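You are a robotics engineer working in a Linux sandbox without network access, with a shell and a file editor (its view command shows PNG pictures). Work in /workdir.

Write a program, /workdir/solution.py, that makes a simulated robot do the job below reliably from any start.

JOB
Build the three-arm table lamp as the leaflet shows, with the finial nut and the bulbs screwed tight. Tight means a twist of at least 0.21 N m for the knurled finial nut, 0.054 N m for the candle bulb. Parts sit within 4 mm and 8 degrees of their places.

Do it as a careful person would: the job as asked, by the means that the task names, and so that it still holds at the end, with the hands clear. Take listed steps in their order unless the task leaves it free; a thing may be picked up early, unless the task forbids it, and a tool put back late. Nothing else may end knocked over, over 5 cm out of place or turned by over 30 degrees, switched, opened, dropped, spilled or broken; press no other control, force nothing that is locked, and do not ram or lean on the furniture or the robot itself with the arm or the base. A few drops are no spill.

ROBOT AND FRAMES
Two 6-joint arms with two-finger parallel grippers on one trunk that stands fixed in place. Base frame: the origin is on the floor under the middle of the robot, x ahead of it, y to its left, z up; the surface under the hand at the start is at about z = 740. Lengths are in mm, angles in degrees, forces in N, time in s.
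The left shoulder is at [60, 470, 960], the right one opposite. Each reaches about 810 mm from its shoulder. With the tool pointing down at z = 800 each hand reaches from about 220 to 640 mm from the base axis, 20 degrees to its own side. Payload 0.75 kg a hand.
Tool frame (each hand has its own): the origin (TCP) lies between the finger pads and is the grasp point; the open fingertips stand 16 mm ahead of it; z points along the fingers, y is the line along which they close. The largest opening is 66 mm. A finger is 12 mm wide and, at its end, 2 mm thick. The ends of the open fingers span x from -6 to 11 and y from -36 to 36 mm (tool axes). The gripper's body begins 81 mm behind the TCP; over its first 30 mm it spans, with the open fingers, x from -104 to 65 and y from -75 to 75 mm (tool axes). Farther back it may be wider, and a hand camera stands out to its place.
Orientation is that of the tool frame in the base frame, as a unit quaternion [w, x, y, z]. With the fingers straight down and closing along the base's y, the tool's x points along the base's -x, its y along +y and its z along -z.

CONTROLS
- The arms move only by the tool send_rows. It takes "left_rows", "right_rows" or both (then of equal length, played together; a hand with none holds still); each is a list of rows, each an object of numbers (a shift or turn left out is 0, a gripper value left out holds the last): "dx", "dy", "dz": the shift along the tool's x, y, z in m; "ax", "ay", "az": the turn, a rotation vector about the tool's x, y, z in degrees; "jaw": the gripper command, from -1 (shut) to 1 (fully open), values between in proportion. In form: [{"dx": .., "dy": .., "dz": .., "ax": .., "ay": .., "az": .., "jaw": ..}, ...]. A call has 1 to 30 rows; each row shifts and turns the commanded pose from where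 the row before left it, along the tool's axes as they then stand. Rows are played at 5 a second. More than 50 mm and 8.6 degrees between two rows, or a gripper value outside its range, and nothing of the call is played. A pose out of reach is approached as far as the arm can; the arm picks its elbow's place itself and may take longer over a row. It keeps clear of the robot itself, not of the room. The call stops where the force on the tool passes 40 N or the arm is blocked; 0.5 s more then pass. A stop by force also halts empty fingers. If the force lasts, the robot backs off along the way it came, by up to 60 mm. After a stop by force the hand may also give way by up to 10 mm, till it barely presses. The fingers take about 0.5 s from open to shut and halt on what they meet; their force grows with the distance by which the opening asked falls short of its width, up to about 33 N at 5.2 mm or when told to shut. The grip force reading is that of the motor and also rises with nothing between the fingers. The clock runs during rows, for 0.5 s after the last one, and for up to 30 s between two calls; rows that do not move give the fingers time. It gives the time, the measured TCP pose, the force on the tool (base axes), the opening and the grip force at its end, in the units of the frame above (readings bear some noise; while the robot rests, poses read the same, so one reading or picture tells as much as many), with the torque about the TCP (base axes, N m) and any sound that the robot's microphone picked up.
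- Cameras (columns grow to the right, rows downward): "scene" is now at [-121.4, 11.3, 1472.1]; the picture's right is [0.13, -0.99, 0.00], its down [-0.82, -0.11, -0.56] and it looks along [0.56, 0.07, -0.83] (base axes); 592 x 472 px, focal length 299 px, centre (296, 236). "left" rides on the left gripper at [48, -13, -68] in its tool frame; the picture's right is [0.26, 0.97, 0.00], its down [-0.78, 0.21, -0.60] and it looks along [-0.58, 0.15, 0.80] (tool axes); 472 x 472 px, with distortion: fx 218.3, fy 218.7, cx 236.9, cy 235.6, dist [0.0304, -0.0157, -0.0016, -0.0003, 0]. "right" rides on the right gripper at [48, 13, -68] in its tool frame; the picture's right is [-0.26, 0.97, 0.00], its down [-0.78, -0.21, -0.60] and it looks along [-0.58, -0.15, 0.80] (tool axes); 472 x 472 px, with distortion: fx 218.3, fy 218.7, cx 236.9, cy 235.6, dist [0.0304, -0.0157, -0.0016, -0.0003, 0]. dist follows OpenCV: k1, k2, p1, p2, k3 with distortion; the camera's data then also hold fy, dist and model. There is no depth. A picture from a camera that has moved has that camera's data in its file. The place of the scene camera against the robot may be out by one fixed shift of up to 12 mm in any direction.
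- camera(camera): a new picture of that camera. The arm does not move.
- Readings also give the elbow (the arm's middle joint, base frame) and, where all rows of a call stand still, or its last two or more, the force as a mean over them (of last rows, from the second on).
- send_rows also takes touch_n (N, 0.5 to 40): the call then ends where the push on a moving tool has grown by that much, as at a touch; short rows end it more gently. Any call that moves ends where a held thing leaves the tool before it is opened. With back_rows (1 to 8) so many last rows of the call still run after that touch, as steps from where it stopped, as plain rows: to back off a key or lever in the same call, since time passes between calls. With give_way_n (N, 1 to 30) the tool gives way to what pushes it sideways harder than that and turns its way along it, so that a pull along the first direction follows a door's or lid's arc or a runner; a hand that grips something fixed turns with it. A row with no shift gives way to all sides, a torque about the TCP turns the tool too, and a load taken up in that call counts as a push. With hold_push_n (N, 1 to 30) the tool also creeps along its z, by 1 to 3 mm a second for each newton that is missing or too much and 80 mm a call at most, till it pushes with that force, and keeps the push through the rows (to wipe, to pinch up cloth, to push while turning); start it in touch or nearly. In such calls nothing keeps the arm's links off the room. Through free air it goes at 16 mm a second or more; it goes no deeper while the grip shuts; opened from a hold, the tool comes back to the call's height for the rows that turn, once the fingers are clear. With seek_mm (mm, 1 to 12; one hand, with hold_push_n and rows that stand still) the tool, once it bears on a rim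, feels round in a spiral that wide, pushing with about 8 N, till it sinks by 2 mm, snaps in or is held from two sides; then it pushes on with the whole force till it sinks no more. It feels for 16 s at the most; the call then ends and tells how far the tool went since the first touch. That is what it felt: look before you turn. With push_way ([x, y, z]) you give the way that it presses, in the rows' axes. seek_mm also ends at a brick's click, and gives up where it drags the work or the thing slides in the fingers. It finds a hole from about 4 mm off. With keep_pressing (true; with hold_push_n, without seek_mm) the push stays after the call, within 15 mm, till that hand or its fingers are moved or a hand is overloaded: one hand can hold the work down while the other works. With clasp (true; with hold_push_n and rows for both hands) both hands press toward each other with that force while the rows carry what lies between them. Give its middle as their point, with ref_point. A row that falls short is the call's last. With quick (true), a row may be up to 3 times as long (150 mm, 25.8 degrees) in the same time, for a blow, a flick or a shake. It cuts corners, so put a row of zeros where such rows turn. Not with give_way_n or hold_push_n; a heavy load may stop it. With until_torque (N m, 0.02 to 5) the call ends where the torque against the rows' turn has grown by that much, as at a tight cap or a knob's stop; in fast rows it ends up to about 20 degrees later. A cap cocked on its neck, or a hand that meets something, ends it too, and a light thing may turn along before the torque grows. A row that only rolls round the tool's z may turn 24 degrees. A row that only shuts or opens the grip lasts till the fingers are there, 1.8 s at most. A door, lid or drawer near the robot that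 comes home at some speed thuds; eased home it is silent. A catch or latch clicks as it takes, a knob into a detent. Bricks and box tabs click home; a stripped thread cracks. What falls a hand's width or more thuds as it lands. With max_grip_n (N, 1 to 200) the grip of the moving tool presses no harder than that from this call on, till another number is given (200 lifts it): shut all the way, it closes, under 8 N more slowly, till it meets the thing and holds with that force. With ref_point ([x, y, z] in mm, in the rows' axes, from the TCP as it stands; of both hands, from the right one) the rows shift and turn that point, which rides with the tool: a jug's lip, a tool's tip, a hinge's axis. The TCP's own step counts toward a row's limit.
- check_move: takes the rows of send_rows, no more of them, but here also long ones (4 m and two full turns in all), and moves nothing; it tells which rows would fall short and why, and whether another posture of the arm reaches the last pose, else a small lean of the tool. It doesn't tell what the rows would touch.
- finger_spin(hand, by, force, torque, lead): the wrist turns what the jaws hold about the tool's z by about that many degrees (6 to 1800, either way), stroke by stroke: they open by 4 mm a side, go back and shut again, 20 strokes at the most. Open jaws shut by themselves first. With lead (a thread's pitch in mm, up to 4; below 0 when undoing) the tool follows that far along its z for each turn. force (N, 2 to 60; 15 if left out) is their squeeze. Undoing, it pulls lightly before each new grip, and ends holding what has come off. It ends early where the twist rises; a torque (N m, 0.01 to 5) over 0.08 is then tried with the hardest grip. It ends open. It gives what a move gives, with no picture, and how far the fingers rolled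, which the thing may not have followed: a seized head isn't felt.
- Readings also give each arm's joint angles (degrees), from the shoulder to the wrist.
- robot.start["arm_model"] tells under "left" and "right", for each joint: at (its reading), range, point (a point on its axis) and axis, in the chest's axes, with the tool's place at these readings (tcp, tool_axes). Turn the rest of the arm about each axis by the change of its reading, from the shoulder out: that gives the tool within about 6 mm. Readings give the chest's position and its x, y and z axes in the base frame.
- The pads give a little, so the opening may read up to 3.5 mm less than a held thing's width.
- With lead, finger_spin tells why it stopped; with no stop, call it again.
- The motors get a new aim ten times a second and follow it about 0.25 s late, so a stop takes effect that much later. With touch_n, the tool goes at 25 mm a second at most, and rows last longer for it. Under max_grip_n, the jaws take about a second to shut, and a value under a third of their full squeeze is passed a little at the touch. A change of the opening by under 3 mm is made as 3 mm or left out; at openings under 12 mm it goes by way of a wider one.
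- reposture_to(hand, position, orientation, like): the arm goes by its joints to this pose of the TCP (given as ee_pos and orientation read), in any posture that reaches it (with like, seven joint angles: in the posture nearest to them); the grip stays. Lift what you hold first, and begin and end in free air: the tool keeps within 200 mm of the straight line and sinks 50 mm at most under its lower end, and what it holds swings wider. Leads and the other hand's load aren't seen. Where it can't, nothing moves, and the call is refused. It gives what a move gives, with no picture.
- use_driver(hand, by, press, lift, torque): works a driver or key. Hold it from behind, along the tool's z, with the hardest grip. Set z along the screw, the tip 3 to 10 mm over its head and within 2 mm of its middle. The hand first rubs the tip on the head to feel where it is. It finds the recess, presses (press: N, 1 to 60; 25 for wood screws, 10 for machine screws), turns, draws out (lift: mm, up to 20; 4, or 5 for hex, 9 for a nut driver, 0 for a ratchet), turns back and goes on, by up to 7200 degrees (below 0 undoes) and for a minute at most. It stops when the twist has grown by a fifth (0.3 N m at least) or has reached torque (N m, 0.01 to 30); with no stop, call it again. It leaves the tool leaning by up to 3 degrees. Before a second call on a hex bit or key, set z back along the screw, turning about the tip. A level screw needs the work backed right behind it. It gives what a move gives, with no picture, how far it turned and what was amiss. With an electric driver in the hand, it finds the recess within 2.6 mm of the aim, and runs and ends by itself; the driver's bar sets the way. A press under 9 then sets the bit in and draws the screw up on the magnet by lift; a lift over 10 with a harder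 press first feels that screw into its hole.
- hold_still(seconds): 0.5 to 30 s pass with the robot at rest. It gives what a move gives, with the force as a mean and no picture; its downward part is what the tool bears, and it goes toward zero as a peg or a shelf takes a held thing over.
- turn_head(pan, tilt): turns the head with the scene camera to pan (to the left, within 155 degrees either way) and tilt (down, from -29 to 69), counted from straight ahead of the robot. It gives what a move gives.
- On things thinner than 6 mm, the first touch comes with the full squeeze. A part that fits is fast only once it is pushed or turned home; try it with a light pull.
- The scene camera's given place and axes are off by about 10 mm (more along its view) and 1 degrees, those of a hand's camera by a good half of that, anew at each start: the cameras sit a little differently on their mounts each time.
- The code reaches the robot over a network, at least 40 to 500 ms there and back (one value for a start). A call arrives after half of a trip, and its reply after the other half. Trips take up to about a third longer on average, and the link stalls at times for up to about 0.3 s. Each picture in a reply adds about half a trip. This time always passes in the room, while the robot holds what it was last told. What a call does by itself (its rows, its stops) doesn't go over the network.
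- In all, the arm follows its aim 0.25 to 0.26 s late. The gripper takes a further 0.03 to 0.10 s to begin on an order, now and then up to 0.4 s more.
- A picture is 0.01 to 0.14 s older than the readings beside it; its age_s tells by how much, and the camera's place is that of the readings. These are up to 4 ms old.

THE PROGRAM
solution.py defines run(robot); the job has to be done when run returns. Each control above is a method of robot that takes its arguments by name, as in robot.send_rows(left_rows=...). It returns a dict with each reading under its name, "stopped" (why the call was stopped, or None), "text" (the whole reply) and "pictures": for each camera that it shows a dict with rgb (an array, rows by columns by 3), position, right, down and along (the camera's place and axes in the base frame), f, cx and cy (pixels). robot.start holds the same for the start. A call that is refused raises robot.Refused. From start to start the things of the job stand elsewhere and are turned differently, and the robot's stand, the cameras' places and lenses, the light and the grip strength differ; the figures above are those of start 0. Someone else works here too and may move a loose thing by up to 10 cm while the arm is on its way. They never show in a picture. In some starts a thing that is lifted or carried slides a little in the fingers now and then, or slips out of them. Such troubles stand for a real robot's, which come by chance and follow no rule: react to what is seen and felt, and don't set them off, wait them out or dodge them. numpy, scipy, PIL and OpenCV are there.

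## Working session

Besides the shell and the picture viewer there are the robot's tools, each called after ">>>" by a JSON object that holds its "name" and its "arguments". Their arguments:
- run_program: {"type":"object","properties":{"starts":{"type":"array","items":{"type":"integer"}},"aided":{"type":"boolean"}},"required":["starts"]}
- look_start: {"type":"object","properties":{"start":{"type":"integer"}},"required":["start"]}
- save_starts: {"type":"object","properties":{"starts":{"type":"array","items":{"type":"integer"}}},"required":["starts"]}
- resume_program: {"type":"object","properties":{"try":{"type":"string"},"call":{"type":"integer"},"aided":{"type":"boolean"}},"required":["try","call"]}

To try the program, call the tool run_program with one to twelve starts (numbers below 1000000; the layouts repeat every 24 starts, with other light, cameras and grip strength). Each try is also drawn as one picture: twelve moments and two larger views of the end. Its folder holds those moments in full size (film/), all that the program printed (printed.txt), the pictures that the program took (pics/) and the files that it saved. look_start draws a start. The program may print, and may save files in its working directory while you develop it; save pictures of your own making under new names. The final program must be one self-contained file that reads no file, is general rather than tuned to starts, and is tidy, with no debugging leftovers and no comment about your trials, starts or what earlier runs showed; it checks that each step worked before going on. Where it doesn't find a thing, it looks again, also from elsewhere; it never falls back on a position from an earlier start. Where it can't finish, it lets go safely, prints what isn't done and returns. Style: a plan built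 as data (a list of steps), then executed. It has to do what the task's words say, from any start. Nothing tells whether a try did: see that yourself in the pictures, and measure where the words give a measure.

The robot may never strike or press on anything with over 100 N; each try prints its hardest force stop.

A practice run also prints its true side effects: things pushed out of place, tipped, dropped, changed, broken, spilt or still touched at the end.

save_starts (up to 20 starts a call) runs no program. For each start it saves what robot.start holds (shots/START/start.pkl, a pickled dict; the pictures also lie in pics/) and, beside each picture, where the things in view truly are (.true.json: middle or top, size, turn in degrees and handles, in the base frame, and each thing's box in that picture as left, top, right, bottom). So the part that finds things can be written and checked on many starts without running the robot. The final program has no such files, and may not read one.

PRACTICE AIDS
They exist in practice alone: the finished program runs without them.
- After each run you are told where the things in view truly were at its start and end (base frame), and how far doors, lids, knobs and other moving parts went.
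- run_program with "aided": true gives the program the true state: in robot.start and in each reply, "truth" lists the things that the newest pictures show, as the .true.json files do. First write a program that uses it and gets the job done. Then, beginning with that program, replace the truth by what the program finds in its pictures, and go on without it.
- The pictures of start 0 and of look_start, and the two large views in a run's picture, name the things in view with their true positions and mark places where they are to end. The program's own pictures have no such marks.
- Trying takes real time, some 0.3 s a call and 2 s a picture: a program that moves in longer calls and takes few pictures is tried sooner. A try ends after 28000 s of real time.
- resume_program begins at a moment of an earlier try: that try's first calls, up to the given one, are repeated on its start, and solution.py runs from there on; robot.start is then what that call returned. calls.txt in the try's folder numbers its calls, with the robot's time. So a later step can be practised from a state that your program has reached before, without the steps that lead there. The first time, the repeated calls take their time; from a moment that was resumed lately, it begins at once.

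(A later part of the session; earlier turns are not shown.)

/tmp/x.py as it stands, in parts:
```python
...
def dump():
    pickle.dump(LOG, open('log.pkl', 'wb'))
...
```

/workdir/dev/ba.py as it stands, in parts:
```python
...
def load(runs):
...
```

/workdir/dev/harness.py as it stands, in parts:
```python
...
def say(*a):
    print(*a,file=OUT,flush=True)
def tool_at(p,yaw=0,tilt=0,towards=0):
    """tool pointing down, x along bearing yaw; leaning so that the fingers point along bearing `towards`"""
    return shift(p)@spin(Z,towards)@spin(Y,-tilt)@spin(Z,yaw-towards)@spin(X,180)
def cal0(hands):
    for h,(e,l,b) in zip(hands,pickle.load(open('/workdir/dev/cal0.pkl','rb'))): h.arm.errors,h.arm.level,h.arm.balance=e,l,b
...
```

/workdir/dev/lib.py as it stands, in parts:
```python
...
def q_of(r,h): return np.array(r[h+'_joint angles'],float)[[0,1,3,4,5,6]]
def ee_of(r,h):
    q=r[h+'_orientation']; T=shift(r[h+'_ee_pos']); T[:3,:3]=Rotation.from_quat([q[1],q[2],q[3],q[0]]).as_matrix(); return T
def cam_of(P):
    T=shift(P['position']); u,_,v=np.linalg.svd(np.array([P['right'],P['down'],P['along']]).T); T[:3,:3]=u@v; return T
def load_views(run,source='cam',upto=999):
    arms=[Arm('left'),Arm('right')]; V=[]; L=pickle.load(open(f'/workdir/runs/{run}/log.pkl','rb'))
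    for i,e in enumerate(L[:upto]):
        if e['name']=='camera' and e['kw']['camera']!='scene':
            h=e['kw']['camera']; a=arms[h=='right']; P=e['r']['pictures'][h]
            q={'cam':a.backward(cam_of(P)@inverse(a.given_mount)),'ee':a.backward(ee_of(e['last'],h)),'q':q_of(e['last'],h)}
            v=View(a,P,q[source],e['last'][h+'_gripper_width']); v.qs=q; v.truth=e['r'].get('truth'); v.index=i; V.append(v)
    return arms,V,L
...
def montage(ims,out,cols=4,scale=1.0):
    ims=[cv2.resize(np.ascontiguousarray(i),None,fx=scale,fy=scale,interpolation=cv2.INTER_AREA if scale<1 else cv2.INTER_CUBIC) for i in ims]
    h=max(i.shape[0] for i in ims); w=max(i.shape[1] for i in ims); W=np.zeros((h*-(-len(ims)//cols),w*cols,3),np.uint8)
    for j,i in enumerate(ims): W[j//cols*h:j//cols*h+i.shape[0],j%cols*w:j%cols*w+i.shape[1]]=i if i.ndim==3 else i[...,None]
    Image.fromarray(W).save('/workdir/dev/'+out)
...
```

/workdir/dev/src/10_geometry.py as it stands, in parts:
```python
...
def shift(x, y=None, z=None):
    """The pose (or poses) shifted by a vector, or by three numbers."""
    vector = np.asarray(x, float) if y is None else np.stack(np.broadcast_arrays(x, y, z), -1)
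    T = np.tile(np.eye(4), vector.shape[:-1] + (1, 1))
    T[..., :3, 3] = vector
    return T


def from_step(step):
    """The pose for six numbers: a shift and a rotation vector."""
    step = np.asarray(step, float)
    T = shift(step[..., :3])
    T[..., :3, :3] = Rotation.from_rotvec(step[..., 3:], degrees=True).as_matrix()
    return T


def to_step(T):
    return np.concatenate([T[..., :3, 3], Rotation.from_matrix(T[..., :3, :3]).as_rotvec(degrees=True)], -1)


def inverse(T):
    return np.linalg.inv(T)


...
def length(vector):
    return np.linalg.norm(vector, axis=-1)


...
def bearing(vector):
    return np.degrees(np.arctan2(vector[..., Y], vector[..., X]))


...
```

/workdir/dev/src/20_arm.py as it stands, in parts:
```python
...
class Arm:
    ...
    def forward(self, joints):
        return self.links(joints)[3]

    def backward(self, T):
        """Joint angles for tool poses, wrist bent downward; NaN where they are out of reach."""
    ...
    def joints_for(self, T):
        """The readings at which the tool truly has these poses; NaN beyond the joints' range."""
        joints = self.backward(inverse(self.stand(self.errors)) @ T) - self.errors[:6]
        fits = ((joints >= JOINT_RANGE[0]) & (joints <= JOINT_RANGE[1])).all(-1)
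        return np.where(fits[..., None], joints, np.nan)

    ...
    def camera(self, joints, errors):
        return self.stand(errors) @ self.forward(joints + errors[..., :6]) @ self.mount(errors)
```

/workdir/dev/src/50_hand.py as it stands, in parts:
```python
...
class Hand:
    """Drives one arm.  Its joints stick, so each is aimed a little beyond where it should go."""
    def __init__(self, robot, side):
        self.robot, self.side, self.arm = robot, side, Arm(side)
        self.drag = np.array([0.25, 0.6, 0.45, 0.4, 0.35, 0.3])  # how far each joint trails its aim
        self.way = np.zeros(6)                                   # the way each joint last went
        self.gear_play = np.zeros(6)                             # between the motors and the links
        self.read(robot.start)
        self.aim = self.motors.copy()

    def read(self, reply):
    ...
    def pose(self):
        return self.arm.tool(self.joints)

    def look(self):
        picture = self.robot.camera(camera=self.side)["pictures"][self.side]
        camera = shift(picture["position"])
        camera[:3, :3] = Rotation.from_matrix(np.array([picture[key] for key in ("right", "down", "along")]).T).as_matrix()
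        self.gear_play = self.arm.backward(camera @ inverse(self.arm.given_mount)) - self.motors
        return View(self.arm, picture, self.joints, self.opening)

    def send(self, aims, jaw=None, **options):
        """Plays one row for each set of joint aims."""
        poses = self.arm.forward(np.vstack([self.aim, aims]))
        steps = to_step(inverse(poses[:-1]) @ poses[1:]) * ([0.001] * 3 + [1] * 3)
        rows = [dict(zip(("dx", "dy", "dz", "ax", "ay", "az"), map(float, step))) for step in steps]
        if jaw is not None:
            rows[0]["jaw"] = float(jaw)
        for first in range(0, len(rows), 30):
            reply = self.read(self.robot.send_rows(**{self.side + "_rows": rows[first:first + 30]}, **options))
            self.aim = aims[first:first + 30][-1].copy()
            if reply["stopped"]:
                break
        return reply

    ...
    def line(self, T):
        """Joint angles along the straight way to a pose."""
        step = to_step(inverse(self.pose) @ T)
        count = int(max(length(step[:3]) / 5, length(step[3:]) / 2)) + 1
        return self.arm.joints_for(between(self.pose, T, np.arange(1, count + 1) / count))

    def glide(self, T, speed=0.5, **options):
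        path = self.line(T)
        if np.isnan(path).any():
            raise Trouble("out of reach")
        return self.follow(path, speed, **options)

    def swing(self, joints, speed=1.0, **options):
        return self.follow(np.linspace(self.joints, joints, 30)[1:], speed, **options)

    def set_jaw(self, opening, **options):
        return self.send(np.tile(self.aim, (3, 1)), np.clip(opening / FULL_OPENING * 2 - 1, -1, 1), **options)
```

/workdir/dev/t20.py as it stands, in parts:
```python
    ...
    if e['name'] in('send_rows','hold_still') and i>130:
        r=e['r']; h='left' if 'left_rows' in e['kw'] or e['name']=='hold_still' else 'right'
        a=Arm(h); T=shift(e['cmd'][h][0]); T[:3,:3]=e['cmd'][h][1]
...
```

```bash
cd /workdir/dev; cat > t22.py <<'E'
from lib import *
import matplotlib; matplotlib.use('Agg'); import matplotlib.pyplot as plt
fig,ax=plt.subplots(2,6,figsize=(20,8))
ds=np.r_[np.arange(0,1.6,.2),np.arange(1.6,-1.6,-.2),np.arange(-1.6,1.7,.2)]; d2=[0,1,0,-1,1,-1]
for k,run in enumerate(('010_start0','010_start3')):
    L=pickle.load(open(f'/workdir/runs/{run}/log.pkl','rb')); a=Arm('left')
    A=a.forward(a.backward(ee_of(L[0]['r'],'left'))); R=[]
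    for e in L[1:]:
        if e['name']=='send_rows':
            for r in e['kw']['left_rows']: A=A@from_step([r['dx']*1e3,r['dy']*1e3,r['dz']*1e3,r['ax'],r['ay'],r['az']])
            m0=a.backward(ee_of(e['r'],'left'))
        if e['name']=='camera':
            R.append((a.backward(A),m0,a.backward(ee_of(e['last'],'left')),a.backward(cam_of(e['r']['pictures']['left'])@inverse(a.given_mount)),q_of(e['last'],'left')))
    R=np.array(R); R-=R[0,0].copy()
    for j in range(6):
        n=len(ds); ax[k,j].plot(R[:n,0,j],R[:n,2,j],'b.-',R[:n,0,j],R[:n,3,j],'r.-',R[n:,0,j],R[n:,1,j],'gx',R[n:,0,j],R[n:,2,j],'g.:'); ax[k,j].grid()
plt.tight_layout(); plt.savefig('a.png',dpi=80)
E
OPENBLAS_NUM_THREADS=1 python3 t22.py
```

```text
Traceback (most recent call last):
  File "/workdir/dev/t22.py", line 2, in <module>
    import matplotlib; matplotlib.use('Agg'); import matplotlib.pyplot as plt
    ^^^^^^^^^^^^^^^^^
ModuleNotFoundError: No module named 'matplotlib'
```

```bash
cd /workdir/dev; cat >> lib.py <<'E'
def plot(series,size=300,title=''):
    """series: (x,y,colour,line)"""
    im=np.full((size,size,3),255,np.uint8); P=np.vstack([np.c_[s[0],s[1]] for s in series]); lo,hi=np.nanmin(P,0),np.nanmax(P,0); pad=(hi-lo)*.06+1e-6; lo-=pad; hi+=pad
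    f=lambda x,y:(int((x-lo[0])/(hi[0]-lo[0])*size),int((hi[1]-y)/(hi[1]-lo[1])*size))
    for k in (0,1):
        st=10**np.floor(np.log10((hi-lo)[k]/3)); st*=[1,2,5][int(np.searchsorted([8,16],(hi-lo)[k]/st))]
        for t in np.arange(np.ceil(lo[k]/st)*st,hi[k],st):
            a,b=(f(t,lo[1]),f(t,hi[1])) if k==0 else (f(lo[0],t),f(hi[0],t)); cv2.line(im,a,b,(215,215,215)); cv2.putText(im,'%g'%round(t,4),(a[0]+1,a[1]-2),0,.33,(0,0,0))
    for x,y,c,l in series:
        p=[f(*q) for q in zip(x,y)]
        for q in p: cv2.circle(im,q,2,c,-1)
        if l: cv2.polylines(im,[np.array(p)],False,c)
    cv2.putText(im,title,(size//3,12),0,.45,(0,0,0)); return im
E
python3 - <<'E'
s=open('/workdir/dev/t22.py').read()
s=s.replace("import matplotlib; matplotlib.use('Agg'); import matplotlib.pyplot as plt\nfig,ax=plt.subplots(2,6,figsize=(20,8))","ims=[]")
s=s[:s.index("        n=len(ds)")]+"        n=len(ds); ims.append(plot([(R[:n,0,j],R[:n,2,j],(0,0,255),1),(R[:n,0,j],R[:n,3,j],(255,0,0),1),(R[n:,0,j],R[n:,1,j],(0,0,0),0),(R[n:,0,j],R[n:,2,j],(0,160,0),0)],title='q%d'%(j+1)))\nmontage(ims,'a.png',6)\n"
open('/workdir/dev/t22.py','w').write(s)
E
OPENBLAS_NUM_THREADS=1 python3 t22.py
```

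```text
(no output)
```

View /workdir/dev/a.png

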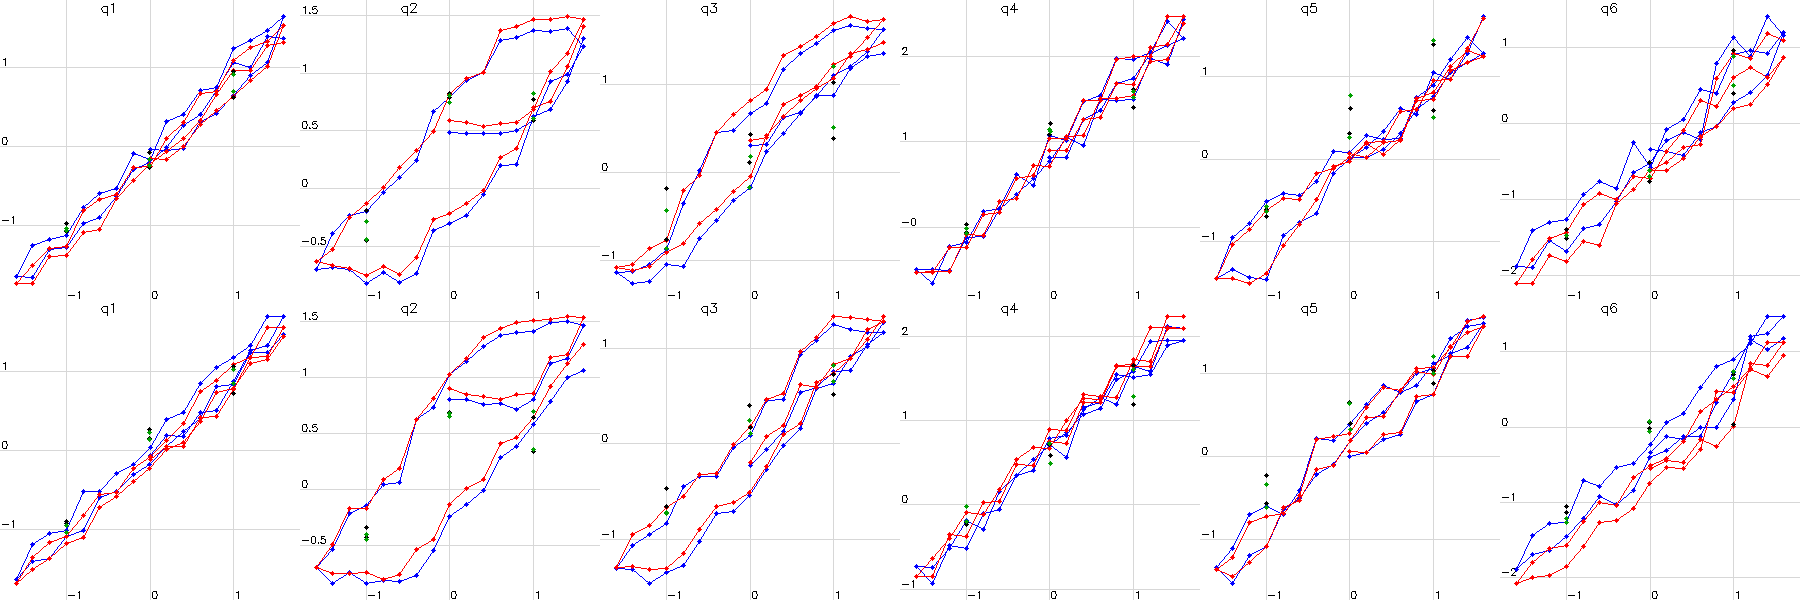

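```bash
cd /workdir/dev; cat > t23.py <<'E'
from lib import *
L=pickle.load(open('/workdir/runs/006_start0/log.pkl','rb'))
for i,e in enumerate(L):
    if e['name'] in('send_rows',) and 85<i<132:
        r=e['r']; h='left' if 'left_rows' in e['kw'] else 'right'
        a=Arm(h); T=shift(e['cmd'][h][0]); T[:3,:3]=e['cmd'][h][1]
        print(i,h,r['clock'],len(e['kw'].get(h+'_rows',[])),T[:3,3].round(1),ee_of(r,h)[:3,3],a.backward(ee_of(r,h))-a.backward(T))
L=pickle.load(open(f'/workdir/runs/010_start0/log.pkl','rb')); a=Arm('left')
A=a.forward(a.backward(ee_of(L[0]['r'],'left'))); R=[]
for e in L[1:60]:
    if e['name']=='send_rows':
        for r in e['kw']['left_rows']: A=A@from_step([r['dx']*1e3,r['dy']*1e3,r['dz']*1e3,r['ax'],r['ay'],r['az']])
    if e['name']=='camera':
        C=cam_of(e['r']['pictures']['left'])@inverse(a.given_mount)
        print(e['last']['clock'],to_step(inverse(A)@ee_of(e['last'],'left')),to_step(inverse(A)@C),e['last']['left_wrist_force'],e['last']['left_torque'])
E
OPENBLAS_NUM_THREADS=1 python3 t23.py | sed 's/  */ /g'
```

```text
86 right 131.0 1 [ 380. -191. 975.] [ 378.6 -192.8 976.5] [-0.3 -0.64 0.64 0.53 -0.24 -0.54]
87 right 132.4 1 [ 380. -188. 975.] [ 378.4 -189.8 975.2] [-0.28 -0.62 0.87 0.53 -0.49 -0.52]
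88 right 133.7 1 [ 380. -185. 975.] [ 378.9 -187.4 975.8] [-0.38 -0.66 0.8 0.53 -0.4 -0.62]
89 right 135.0 1 [ 380. -182. 975.] [ 377.8 -184.1 975.2] [-0.25 -0.75 1.06 0.52 -0.56 -0.49]
90 right 136.3 1 [ 380. -185. 975.] [ 378. -184. 975.2] [ 0.04 -0.33 0.45 0.52 -0.37 -0.2 ]
91 right 137.7 1 [ 380. -188. 975.] [ 379. -185.5 974.7] [ 0.08 0.08 -0.06 0.58 -0.18 -0.06]
92 right 138.9 1 [ 380. -191. 975.] [ 379.7 -188.3 973.3] [ 0.04 0.43 -0.29 0.58 -0.03 -0.1 ]
93 right 140.2 1 [ 380. -194. 975.] [ 378.5 -190.7 970.5] [ 0.21 0.78 -0.25 0.57 0.09 0.07]
94 right 141.5 1 [ 380. -197. 975.] [ 378.4 -193.3 969.6] [ 0.26 1.02 -0.42 0.56 0.27 0.12]
95 right 142.8 1 [ 380. -200. 975.] [ 379.2 -196.8 969.3] [ 0.12 1.16 -0.54 0.61 0.37 0.08]
96 right 144.1 1 [ 380. -203. 975.] [ 378.8 -199.7 969. ] [ 0.17 1.12 -0.43 0.6 0.29 0.13]
97 right 145.3 1 [ 380. -206. 975.] [ 379. -202.5 970.3] [ 0.2 1.05 -0.57 0.55 0.41 0.17]
98 right 146.6 1 [ 380. -209. 975.] [ 378.9 -206.7 969.3] [ 0.06 1.01 -0.3 0.59 0.29 0.02]
99 right 148.2 1 [ 380. -212. 975.] [ 379.5 -209.3 969.2] [ 0.08 1.08 -0.38 0.54 0.2 -0.06]
100 right 149.5 1 [ 380. -215. 975.] [ 378.5 -212.1 969.5] [ 0.19 0.94 -0.24 0.53 0.2 0.05]
101 right 150.8 1 [ 380. -218. 975.] [ 379.1 -215. 969.1] [ 0.16 1.06 -0.32 0.53 0.16 0.02]
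102 right 152.1 1 [ 380. -215. 975.] [ 379.1 -215.5 968.9] [-0.21 0.6 0.36 0.48 -0.16 -0.23]
103 right 153.4 1 [ 380. -212. 975.] [ 378. -212.9 969.8] [-0.2 0.32 0.58 0.59 -0.15 -0.47]
104 right 154.7 1 [ 380. -209. 975.] [ 378.1 -210.1 972.8] [-0.22 -0.06 0.52 0.56 -0.07 -0.47]
105 right 155.9 1 [ 380. -206. 975.] [ 378.2 -207.3 976.3] [-0.23 -0.45 0.39 0.52 0.09 -0.47]
106 right 157.4 1 [ 380. -203. 975.] [ 377.6 -204.7 976. ] [-0.19 -0.64 0.72 0.48 -0.16 -0.31]
107 right 158.8 1 [ 380. -200. 975.] [ 377.2 -200.2 975.7] [ 0.01 -0.51 0.59 0.47 -0.17 -0.12]
108 right 160.0 1 [ 380. -200. 978.] [ 377.2 -199.5 977.8] [ 0.08 -0.39 0.6 0.47 -0.3 -0.04]
109 right 161.2 1 [ 380. -200. 981.] [ 377.4 -199.5 980.1] [ 0.04 -0.27 0.56 0.52 -0.28 -0.09]
110 right 162.5 1 [ 380. -200. 984.] [ 376.9 -200. 980.3] [-0.02 -0.16 0.96 0.62 -0.57 -0.16]
111 right 163.7 1 [ 380. -200. 987.] [ 376.6 -200.2 982.2] [ 0.06 -0.07 1.03 0.46 -0.54 -0.04]
112 right 165.0 1 [ 380. -200. 990.] [ 376.8 -200.3 985. ] [-0.01 0.09 0.85 0.56 -0.31 -0.13]
113 right 166.2 1 [ 380. -200. 993.] [ 376.9 -200.1 987.5] [ 0.05 0.16 0.84 0.45 -0.32 -0.04]
114 right 167.5 1 [ 380. -200. 990.] [ 377.9 -199.6 987.7] [ 0.01 0.1 0.31 0.46 0.01 -0.08]
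115 right 168.8 1 [ 380. -200. 987.] [ 378.6 -199. 986.7] [-0.02 -0.06 0.15 0.52 -0.07 -0.13]
116 right 170.1 1 [ 380. -200. 984.] [ 378.5 -199.2 984.4] [-0.01 -0.19 0.2 0.47 -0.1 -0.11]
117 right 171.3 1 [ 380. -200. 981.] [ 378.9 -199.5 982.6] [-0.1 -0.32 0.14 0.53 -0.07 -0.11]
118 right 172.5 1 [ 380. -200. 978.] [ 379.2 -199.6 981.2] [-0.18 -0.38 -0.08 0.64 0.17 -0.22]
119 right 173.8 1 [ 380. -200. 975.] [ 379.1 -199.9 978.4] [-0.18 -0.51 0.07 0.59 0.05 -0.22]
120 right 175.0 1 [ 380. -200. 972.] [ 379.2 -199.5 976.3] [-0.13 -0.56 -0.04 0.54 0.1 -0.15]
121 right 176.4 1 [ 380. -200. 969.] [ 379.7 -199.1 973.5] [-0.13 -0.45 -0.23 0.54 0.19 -0.16]
122 right 177.7 1 [ 380. -200. 966.] [ 380. -199. 970.6] [-0.15 -0.41 -0.31 0.54 0.22 -0.18]
123 right 179.0 1 [ 380. -200. 963.] [ 379.6 -199.6 967.3] [-0.17 -0.53 -0.08 0.54 0.11 -0.21]
124 right 180.4 1 [ 380. -200. 960.] [ 380.4 -198.9 963.9] [-0.17 -0.32 -0.3 0.54 0.13 -0.22]
125 right 181.7 1 [ 380. -200. 957.] [ 379.6 -199.4 960.9] [-0.15 -0.5 -0.05 0.55 0.05 -0.2 ]
126 right 182.9 1 [ 380. -200. 960.] [ 379.1 -200. 960.5] [-0.12 -0.28 0.3 0.43 -0.22 -0.14]
127 right 184.2 1 [ 380. -200. 963.] [ 377.9 -201.3 960.5] [-0.19 -0.16 0.72 0.52 -0.29 -0.23]
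128 right 185.5 1 [ 380. -200. 966.] [ 377.9 -200.9 963. ] [-0.12 0.01 0.58 0.46 -0.17 -0.15]
129 right 186.8 1 [ 380. -200. 969.] [ 377.6 -200.8 964.6] [-0.11 0.1 0.72 0.51 -0.3 -0.14]
130 right 188.1 1 [ 380. -200. 972.] [ 377.9 -200.8 966.5] [-0.16 0.26 0.72 0.56 -0.34 -0.2 ]
131 right 189.4 1 [ 380. -200. 975.] [ 377.6 -201.1 967.4] [-0.09 0.39 0.93 0.4 -0.49 -0.09]
5.1 [ 1.75 -2.92 4.3 0.86 0.7 -0.01] [ 2.39 -2.62 5.2 0.97 0.89 0.12] [5.3, 0.8, -0.3] [-0.11, 0.12, 0.06]
7.2 [ 0.23 -0.6 2.27 0.59 0.14 0.06] [ 0.84 -0.39 3.25 0.69 0.32 0.19] [1.9, 1.1, -0.5] [-0.01, -0.11, 0.02]
9.4 [ 0.41 -0.36 1.62 0.78 -0.08 0.02] [ 1.56 -0.79 2.66 0.83 0.21 0.11] [2.0, 1.3, 0.0] [0.04, -0.15, -0.02]
11.5 [-0.62 -0.63 -0.24 0.64 -0.41 0.1 ] [ 0.32 -0.38 1.16 0.6 -0.2 0.16] [3.0, 0.0, 0.8] [-0.01, -0.11, -0.02]
13.7 [-0.43 -0.41 -1.33 0.73 -0.52 0.07] [ 0.56 -0.79 -0.42 0.77 -0.24 0.1 ] [-1.1, 0.9, 1.2] [0.04, -0.14, -0.01]
15.8 [-0.37 -0.12 -1.8 0.6 -0.62 0.04] [ 0.28 0.01 -0.67 0.57 -0.43 0.14] [0.9, 0.9, 2.6] [0.04, 0.05, 0.0]
17.9 [-0.69 -0.77 -1.5 0.7 -0.51 0.13] [ 0.13 -0.74 -0.47 0.8 -0.29 0.2 ] [-0.9, -0.1, 1.2] [0.08, -0.12, -0.04]
20.1 [-1.02 -0.08 -2.43 0.58 -0.73 0.1 ] [-0.08 -0.07 -0.62 0.64 -0.4 0.19] [0.4, 0.6, 2.0] [0.03, 0.0, -0.03]
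22.1 [-1.34 -1.95 -2. 0.46 -0.72 0.19] [-0.78 -2.22 -0.14 0.74 -0.44 0.29] [1.2, -0.2, 2.0] [0.02, -0.01, 0.0]
24.4 [ 1.14 -3.77 1. 0.94 0.18 0.12] [ 1.21 -3.17 2.03 1.01 0.21 0.27] [-1.2, -1.1, 0.4] [-0.01, 0.08, 0.04]
26.6 [ 2.27 -3.95 3.05 0.84 0.53 0.04] [ 2.78 -3.37 4.22 0.82 0.67 0.2 ] [-0.1, -0.2, -0.4] [-0.06, 0.12, 0.04]
28.7 [ 2.68 -5.02 4.94 0.97 0.75 -0.04] [ 3.03 -4.38 5.89 1.03 0.84 0.1 ] [2.0, -0.2, -1.3] [-0.07, 0.12, 0.04]
30.8 [ 3.4 -4.2 6.03 1.22 0.97 -0.12] [ 3.91 -4.02 6.94 1.24 1.12 0.02] [-0.6, 0.5, -2.2] [-0.02, 0.02, -0.01]
32.9 [ 2.98 -4.46 7.46 1.01 0.96 -0.09] [ 3.45 -4.21 8.3 0.99 1.11 0.05] [2.9, 0.4, -2.2] [-0.06, 0.12, 0.06]
35.2 [ 3.69 -4.4 7.06 1.15 1.06 -0.06] [ 4.12 -4.02 7.89 1.17 1.05 -0. ] [2.3, 0.2, -1.8] [-0.02, 0.14, -0.03]
37.3 [ 3.57 -4.23 6.97 0.96 1.28 0.09] [ 4.37 -3.27 7.82 1. 1.36 0.17] [-0.9, -0.1, -2.5] [-0.01, -0.03, 0.05]
39.3 [ 4.26 -3.66 7.74 1.22 1.37 0.01] [ 5.05 -3.15 8.6 1.2 1.49 0.09] [0.5, -0.3, -2.2] [-0.02, 0.08, -0.02]
41.4 [ 4.98 -4.18 8.15 0.92 1.71 -0.06] [ 5.38 -3.59 8.06 1. 1.51 0.16] [1.9, -0.1, -2.4] [-0.09, 0.14, 0.0]
43.5 [ 5.4 -3.94 7.73 1.19 1.46 -0.04] [ 5.92 -3.5 8.26 1.18 1.65 0.06] [1.1, 0.6, -3.0] [-0.03, 0.05, 0.0]
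45.6 [ 4.16 -3.9 6.97 1. 1.33 -0.12] [ 3.82 -3.28 7.26 0.95 1.32 -0.01] [0.5, 0.0, -2.1] [-0.11, 0.14, 0.05]
47.7 [ 3.86 -4.54 6.57 1.16 1.42 -0.2 ] [ 4.57 -4.36 7.49 1.15 1.55 -0.09] [1.7, 0.6, -2.8] [0.02, 0.13, 0.0]
49.7 [ 2.71 -2.75 5.45 0.98 1.28 -0.17] [ 3.18 -1.9 6.35 0.95 1.35 -0.11] [2.6, 0.4, -1.5] [-0.07, 0.12, 0.01]
51.7 [ 2.5 -4.23 6.54 1.15 1.37 -0.25] [ 3.44 -3.8 7.28 1.16 1.46 -0.12] [2.0, -0.5, -3.2] [0.01, 0.11, -0.04]
53.8 [ 3.23 -4.55 7.3 1. 1.57 -0.08] [ 3.62 -3.43 6.91 1.07 1.43 -0.02] [1.5, 0.0, -3.0] [0.0, 0.13, 0.07]
55.9 [ 3.31 -4.59 7.54 1.28 1.3 -0.18] [ 3.86 -4.1 8.29 1.27 1.45 -0.01] [1.9, 0.7, -2.5] [0.04, 0.08, -0.01]
58.0 [ 1.38 -2.01 5.06 0.97 0.77 -0.12] [ 2.05 -1.62 5.93 0.95 0.84 0.03] [2.9, -0.2, -0.5] [-0.03, 0.08, -0.01]
60.1 [-0.94 -1.69 2.88 0.66 0.11 -0.06] [-0.05 -1.32 3.77 0.67 0.23 0.07] [3.7, 1.6, 0.2] [0.01, -0.11, -0.03]
62.2 [-1.78 -0.81 0.94 0.71 -0.44 -0. ] [-0.58 -0.66 2.07 0.78 -0.16 0.05] [2.8, 0.8, 0.7] [0.08, -0.03, -0.06]
64.2 [-2.03 -0.71 -0.77 0.55 -0.41 0.08] [-0.76 -0.37 0.85 0.59 -0.21 0.14] [0.5, 0.7, 1.2] [0.03, -0.14, -0.02]
```

```bash
cd /workdir/dev; sed -i 's/\[0.25, 0.6, 0.45, 0.4, 0.35, 0.3\]/[0.1, 0.45, 0.3, 0.08, 0.12, 0.15]/' src/50_hand.py; cat > ../solution.py <<'E'
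exec(open('/workdir/dev/harness.py').read())
def experiment(robot):
    L,R=hands=[Hand(robot,s) for s in('left','right')]; cal0(hands)
    T=tool_at([400,520,930],180,0,0)
    L.swing(L.arm.joints_for(T)); q0=L.aim.copy()
    def step(d,rows=1):
        r=L.send(np.tile(q0+d,(rows,1))); L.look()
    for d in np.r_[.5,1,1.5,np.full(8,1.5),np.arange(1.5,2.3,.025)]: step(d)
    q0=L.aim.copy()
    for k in range(1,13):
        L.send(q0+np.linspace(.3*k-.3,.3*k,5)[1:,None]); L.look()
E
cat > t24.py <<'E'
from lib import *
ims=[]
for run in sys.argv[1:]:
    L=pickle.load(open(f'/workdir/runs/{run}/log.pkl','rb')); a=Arm('left')
    A=a.forward(a.backward(ee_of(L[0]['r'],'left'))); R=[]
    for e in L[1:]:
        if e['name']=='send_rows':
            for r in e['kw']['left_rows']: A=A@from_step([r['dx']*1e3,r['dy']*1e3,r['dz']*1e3,r['ax'],r['ay'],r['az']])
        if e['name']=='camera':
            R.append((a.backward(A),a.backward(ee_of(e['last'],'left')),a.backward(cam_of(e['r']['pictures']['left'])@inverse(a.given_mount)),q_of(e['last'],'left')))
    R=np.array(R); R-=R[0,0].copy(); i=np.arange(len(R))
    for j in range(6): ims.append(plot([(i[2:43],R[2:43,0,j],(0,0,0),1),(i[2:43],R[2:43,1,j],(0,0,255),1),(i[2:43],R[2:43,2,j],(255,0,0),1),(i[2:43],R[2:43,3,j],(0,160,0),0)],title='q%d'%(j+1)))
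    for j in range(6): ims.append(plot([(i[42:],(R[:,1]-R[:,0])[42:,j],(0,0,255),1),(i[42:],(R[:,2]-R[:,0])[42:,j],(255,0,0),1)],title='q%d'%(j+1)))
montage(ims,'a.png',6)
E
```

```text
(no output)
```

>>> {"name": "run_program", "arguments": {"starts": [0], "aided": true}}

```text
start 0: the program ran to its end; ended at 127 s after 111 calls; force stops 0; side effects: none; picture: runs/011_start0/film.png
truly, at the start (base frame, mm): lamp foot middle [513.0, -50.0, 829.0], turned -90.0 degrees; brass stem middle [365.0, -169.0, 767.0], turned 66.0 degrees; china bead middle [400.0, 21.0, 764.0], turned -114.0 degrees; lamp hub middle [423.0, 100.0, 762.0], turned -90.0 degrees; hub cover middle [373.0, -42.0, 756.0], turned -90.0 degrees; lamp arm middle [383.0, -262.0, 800.0], turned -90.0 degrees; drip pan middle [329.0, 180.0, 755.0], turned 77.0 degrees; candle sleeve middle [541.0, 77.0, 763.0], turned 12.0 degrees; tulip shade middle [408.0, 246.0, 783.0], turned 79.0 degrees; lamp arm middle [478.0, -262.0, 800.0], turned -90.0 degrees; drip pan middle [488.0, 188.0, 755.0], turned -90.0 degrees; candle sleeve middle [488.0, 91.0, 763.0], turned 56.0 degrees; tulip shade middle [380.0, 382.0, 774.0], turned -44.0 degrees; lamp arm middle [573.0, -262.0, 800.0], turned -90.0 degrees; drip pan middle [583.0, 188.0, 755.0], turned -90.0 degrees; candle sleeve middle [543.0, -159.0, 763.0], turned -45.0 degrees
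truly, at the end (base frame, mm): lamp foot middle [513.0, -50.0, 829.0], turned -90.0 degrees; brass stem middle [365.0, -169.0, 767.0], turned 66.0 degrees; china bead middle [400.0, 21.0, 764.0], turned -114.0 degrees; lamp hub middle [423.0, 100.0, 762.0], turned -90.0 degrees; hub cover middle [373.0, -42.0, 756.0], turned -90.0 degrees; lamp arm middle [383.0, -262.0, 800.0], turned -90.0 degrees; drip pan middle [329.0, 180.0, 755.0], turned 77.0 degrees; candle sleeve middle [541.0, 77.0, 763.0], turned 12.0 degrees; tulip shade middle [408.0, 246.0, 783.0], turned 79.0 degrees; lamp arm middle [478.0, -262.0, 800.0], turned -90.0 degrees; drip pan middle [488.0, 188.0, 755.0], turned -90.0 degrees; candle sleeve middle [488.0, 91.0, 763.0], turned 56.0 degrees; tulip shade middle [380.0, 382.0, 774.0], turned -44.0 degrees; lamp arm middle [573.0, -262.0, 800.0], turned -90.0 degrees; drip pan middle [583.0, 188.0, 755.0], turned -90.0 degrees; candle sleeve middle [543.0, -159.0, 763.0], turned -45.0 degrees
```

```bash
cd /workdir/dev; export OPENBLAS_NUM_THREADS=1; python3 t24.py 011_start0
```

```text
(no output)
```

View /workdir/dev/a.png

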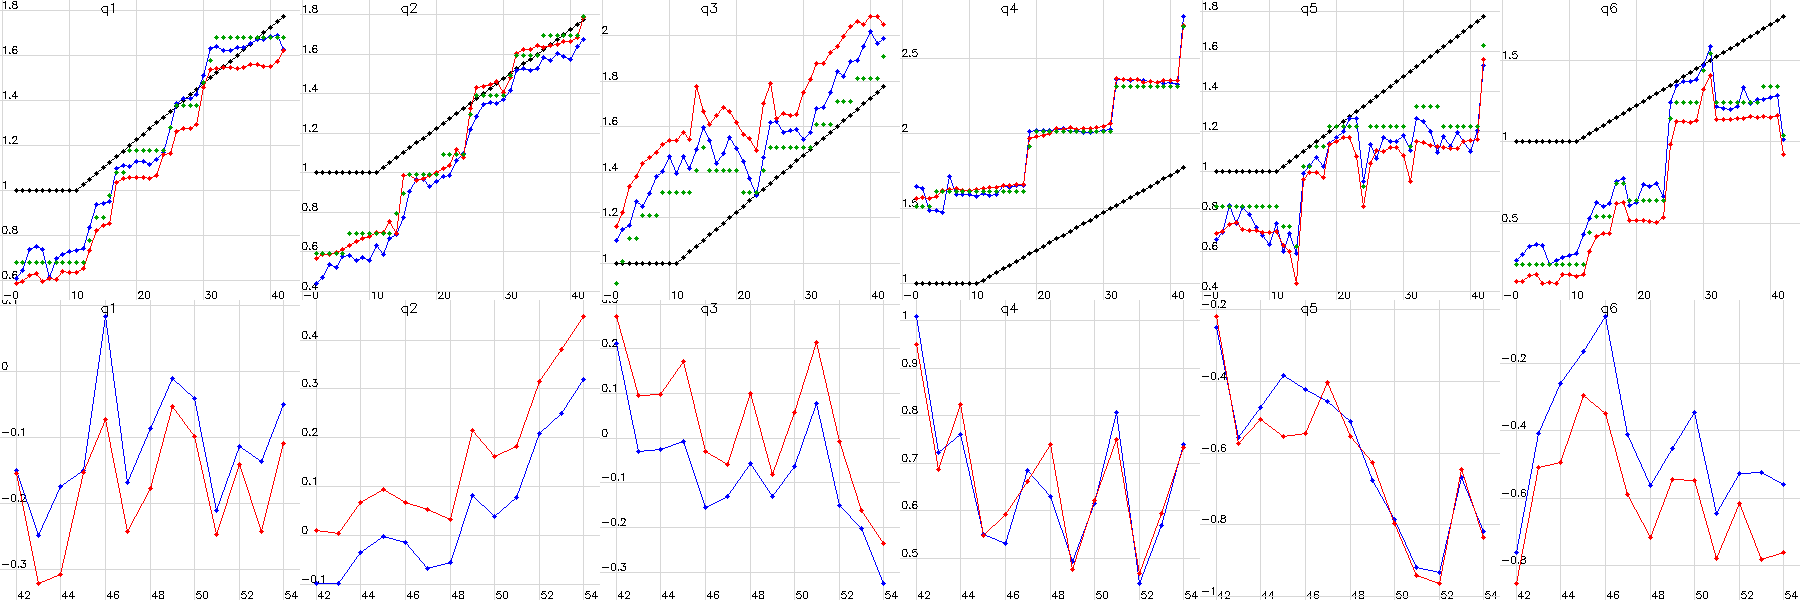

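```bash
cd /workdir/dev; cat >> harness.py <<'E'
def rep(robot,tag,h,T=None,pic=False):
    v=h.look() if pic else None; P=h.pose
    say(robot.n,tag,robot.last['clock'],'at',P[:3,3],'err',(np.r_[P[:3,3]-T[:3,3],to_step(P@inverse(T))[3:]] if T is not None else ''),'F',h.force,'M',h.torque,'w',h.opening,robot.last[h.side+'_gripper_force'],robot.last['stopped'],{k:v for k,v in robot.last.items() if not k.startswith(('left_','right_','chest','head','clock','text','pictures','truth','stopped','left joints','right joints'))})
    return v
def settle(h,T,n=3,tol=1.0):
    for i in range(n):
        h.glide(T)
        if length(h.pose[:3,3]-T[:3,3])<tol: break
def keep(name,robot,*things): pickle.dump(things,open(f'/workdir/dev/state_{name}.pkl','wb')); say('KEPT',name,robot.n)
def keep_hands(name,robot,hands,*more): keep(name,robot,[{k:v for k,v in h.__dict__.items() if k!='robot'} for h in hands],*more)
def load_hands(name,robot):
    hands=[Hand(robot,s) for s in('left','right')]; D,*more=pickle.load(open(f'/workdir/dev/state_{name}.pkl','rb'))
    for h,d in zip(hands,D): h.__dict__.update(d)
    return (hands,*more)
E
cat > ../solution.py <<'E'
exec(open('/workdir/dev/harness.py').read())
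def experiment(robot):
    L,R=hands=[Hand(robot,s) for s in('left','right')]; cal0(hands)
    R.swing(R.arm.joints_for(tool_at([300,-350,1000],180)))
    F=np.array([513,-50,850.]); b=bearing(F-L.arm.shoulder)
    G=tool_at(F,b+180,50,b)@shift(-3.5,0,-4)
    pre=shift(0,0,40)@G@shift(0,0,-70)
    L.swing(L.arm.joints_for(shift(0,0,80)@pre),jaw=0.2); settle(L,pre); rep(robot,'pre',L,pre,1)
    settle(L,G@shift(0,0,-30)); rep(robot,'near',L,None,1)
    settle(L,G); rep(robot,'at',L,G,1)
    L.set_jaw(0); rep(robot,'shut',L,G,1)
    T=shift(0,0,30)@G; L.glide(T,.3); rep(robot,'lift',L,T,1); R.look(); robot.camera(camera='scene')
    T=shift(0,0,95)@G; settle(L,T); rep(robot,'lift',L,T,1)
    B=np.array([400,580,841.]); b2=bearing(B-L.arm.shoulder); G2=tool_at(B,b2+180,50,b2)@shift(-3.5,0,-4)
    T=shift(0,0,105)@G2; L.swing(L.arm.joints_for(T),.6); rep(robot,'over',L,T,1)
    T=shift(0,0,15)@G2; settle(L,T); rep(robot,'low',L,T,1)
    for z in (5,0,-5,-10):
        T=shift(0,0,z)@G2; L.glide(T,.3); rep(robot,'down',L,T)
    L.set_jaw(40); rep(robot,'open',L,T,1)
    T=G2@shift(0,0,-70); L.glide(T,.3); rep(robot,'back',L,T,1)
    L.glide(shift(0,0,100)@T); robot.camera(camera='scene')
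    keep_hands('a',robot,hands)
E
```

```text
(no output)
```

>>> {"name": "run_program", "arguments": {"starts": [0], "aided": true}}

```text
start 0: the program ran to its end; ended at 49 s after 24 calls; force stops 3, the hardest at 40 N; side effects: lamp foot is still touched; picture: runs/012_start0/film.png
truly, at the start (base frame, mm): lamp foot middle [513.0, -50.0, 829.0], turned -90.0 degrees; brass stem middle [365.0, -169.0, 767.0], turned 66.0 degrees; china bead middle [400.0, 21.0, 764.0], turned -114.0 degrees; lamp hub middle [423.0, 100.0, 762.0], turned -90.0 degrees; hub cover middle [373.0, -42.0, 756.0], turned -90.0 degrees; lamp arm middle [383.0, -262.0, 800.0], turned -90.0 degrees; drip pan middle [329.0, 180.0, 755.0], turned 77.0 degrees; candle sleeve middle [541.0, 77.0, 763.0], turned 12.0 degrees; tulip shade middle [408.0, 246.0, 783.0], turned 79.0 degrees; lamp arm middle [478.0, -262.0, 800.0], turned -90.0 degrees; drip pan middle [488.0, 188.0, 755.0], turned -90.0 degrees; candle sleeve middle [488.0, 91.0, 763.0], turned 56.0 degrees; tulip shade middle [380.0, 382.0, 774.0], turned -44.0 degrees; lamp arm middle [573.0, -262.0, 800.0], turned -90.0 degrees; drip pan middle [583.0, 188.0, 755.0], turned -90.0 degrees; candle sleeve middle [543.0, -159.0, 763.0], turned -45.0 degrees
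truly, at the end (base frame, mm): lamp foot middle [500.0, -36.0, 829.0], turned -91.0 degrees; brass stem middle [365.0, -169.0, 767.0], turned 66.0 degrees; china bead middle [400.0, 21.0, 764.0], turned -114.0 degrees; lamp hub middle [423.0, 100.0, 762.0], turned -90.0 degrees; hub cover middle [373.0, -42.0, 756.0], turned -90.0 degrees; lamp arm middle [383.0, -262.0, 800.0], turned -90.0 degrees; drip pan middle [329.0, 180.0, 755.0], turned 77.0 degrees; candle sleeve middle [541.0, 77.0, 763.0], turned 12.0 degrees; tulip shade middle [408.0, 246.0, 783.0], turned 79.0 degrees; lamp arm middle [478.0, -262.0, 800.0], turned -90.0 degrees; drip pan middle [488.0, 188.0, 755.0], turned -90.0 degrees; candle sleeve middle [488.0, 91.0, 763.0], turned 56.0 degrees; tulip shade middle [380.0, 382.0, 774.0], turned -44.0 degrees; lamp arm middle [573.0, -262.0, 800.0], turned -90.0 degrees; drip pan middle [583.0, 188.0, 755.0], turned -90.0 degrees; candle sleeve middle [543.0, -159.0, 763.0], turned -45.0 degrees
  r = _umath_linalg.det(a, signature=signature)
rm/_rotation.pyx", line 1159, in scipy.spatial.transform._rotation.Rotation.from_matrix
    u, s, vh = gufunc(a, signature=signature)
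               ~~~~~~^^^^^^^^^^^^^^^^^^^^^^^^
    raise LinAlgError("SVD did not converge")
numpy.linalg.LinAlgError: SVD did not converge
```

```bash
cd /workdir/runs/012_start0; cat out.txt | sed 's/  */ /g'
```

```text
6 pre 15.6 at [475.52 -9.32 938.82] err [-1.72 -0.37 -1.43 0.12 0.07 -0.45] F [ 0.5 -1.3 -0.4] M [ 0.09 -0.03 -0.05] w 40.0 0.1 None {}
10 near 23.9 at [495.8 -32.35 872.7 ] err F [-1.2 0.9 -1.1] M [-0.11 -0.09 -0.05] w 40.0 0.0 None {}
14 at 31.9 at [512.65 -49.25 854.5 ] err [ 0.19 0.14 -0.76 0.45 0.51 0.21] F [-5.8 7.2 1.9] M [-0.04 -0.15 -0.02] w 40.0 0.0 None {}
16 shut 34.5 at [513.63 -50.05 855.02] err [ 1.17 -0.67 -0.23 0.23 0.31 0.13] F [-5.6 4.5 4.4] M [0.23 0.11 0. ] w 7.7 33.2 None {}
18 lift 37.9 at [510.18 -46.27 854.85] err [ -2.29 3.12 -30.4 1.81 1.48 -0.12] F [ 12.6 -15. -11.6] M [-0.15 -0.14 -0.06] w 7.7 33.1 None {}
24 lift 48.2 at [501.49 -36.36 854.84] err [-10.97 13.02 -95.42 5.88 5.15 0.14] F [ 2.4 -2.8 0.4] M [ 0.06 0.19 -0.03] w 7.7 32.7 stopped in row 9 (left hand): the force on the tool passed its limit at 40 N (the readings are from after the stop); the commanded pose is now the measured one {'stops so far': '3, the hardest at 40 N'}
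Traceback (most recent call last):
 File "<string>", line 23, in run
 File "solution.py", line 15, in experiment
 T=shift(0,0,105)@G2; L.swing(L.arm.joints_for(T),.6); rep(robot,'over',L,T,1)
 ~~~~~~~^^^^^^^^^^^^^^^^^^^^^^^^
 File "/workdir/dev/src/50_hand.py", line 100, in swing
 return self.follow(np.linspace(self.joints, joints, 30)[1:], speed, **options)
 ~~~~~~~~~~~^^^^^^^^^^^^^^^^^^^^^^^^^^^^^^^^^^^^^^^^^^^^^^^^^^^^^^^^^^^^
 File "/workdir/dev/src/50_hand.py", line 68, in follow
 steps = to_step(inverse(poses[:-1]) @ poses[1:])
 File "/workdir/dev/src/10_geometry.py", line 31, in to_step
 return np.concatenate([T[..., :3, 3], Rotation.from_matrix(T[..., :3, :3]).as_rotvec(degrees=True)], -1)
 ~~~~~~~~~~~~~~~~~~~~^^^^^^^^^^^^^^^^
 File "scipy/spatial/transform/_rotation.pyx", line 1159, in scipy.spatial.transform._rotation.Rotation.from_matrix
numpy.linalg.LinAlgError: SVD did not converge
```

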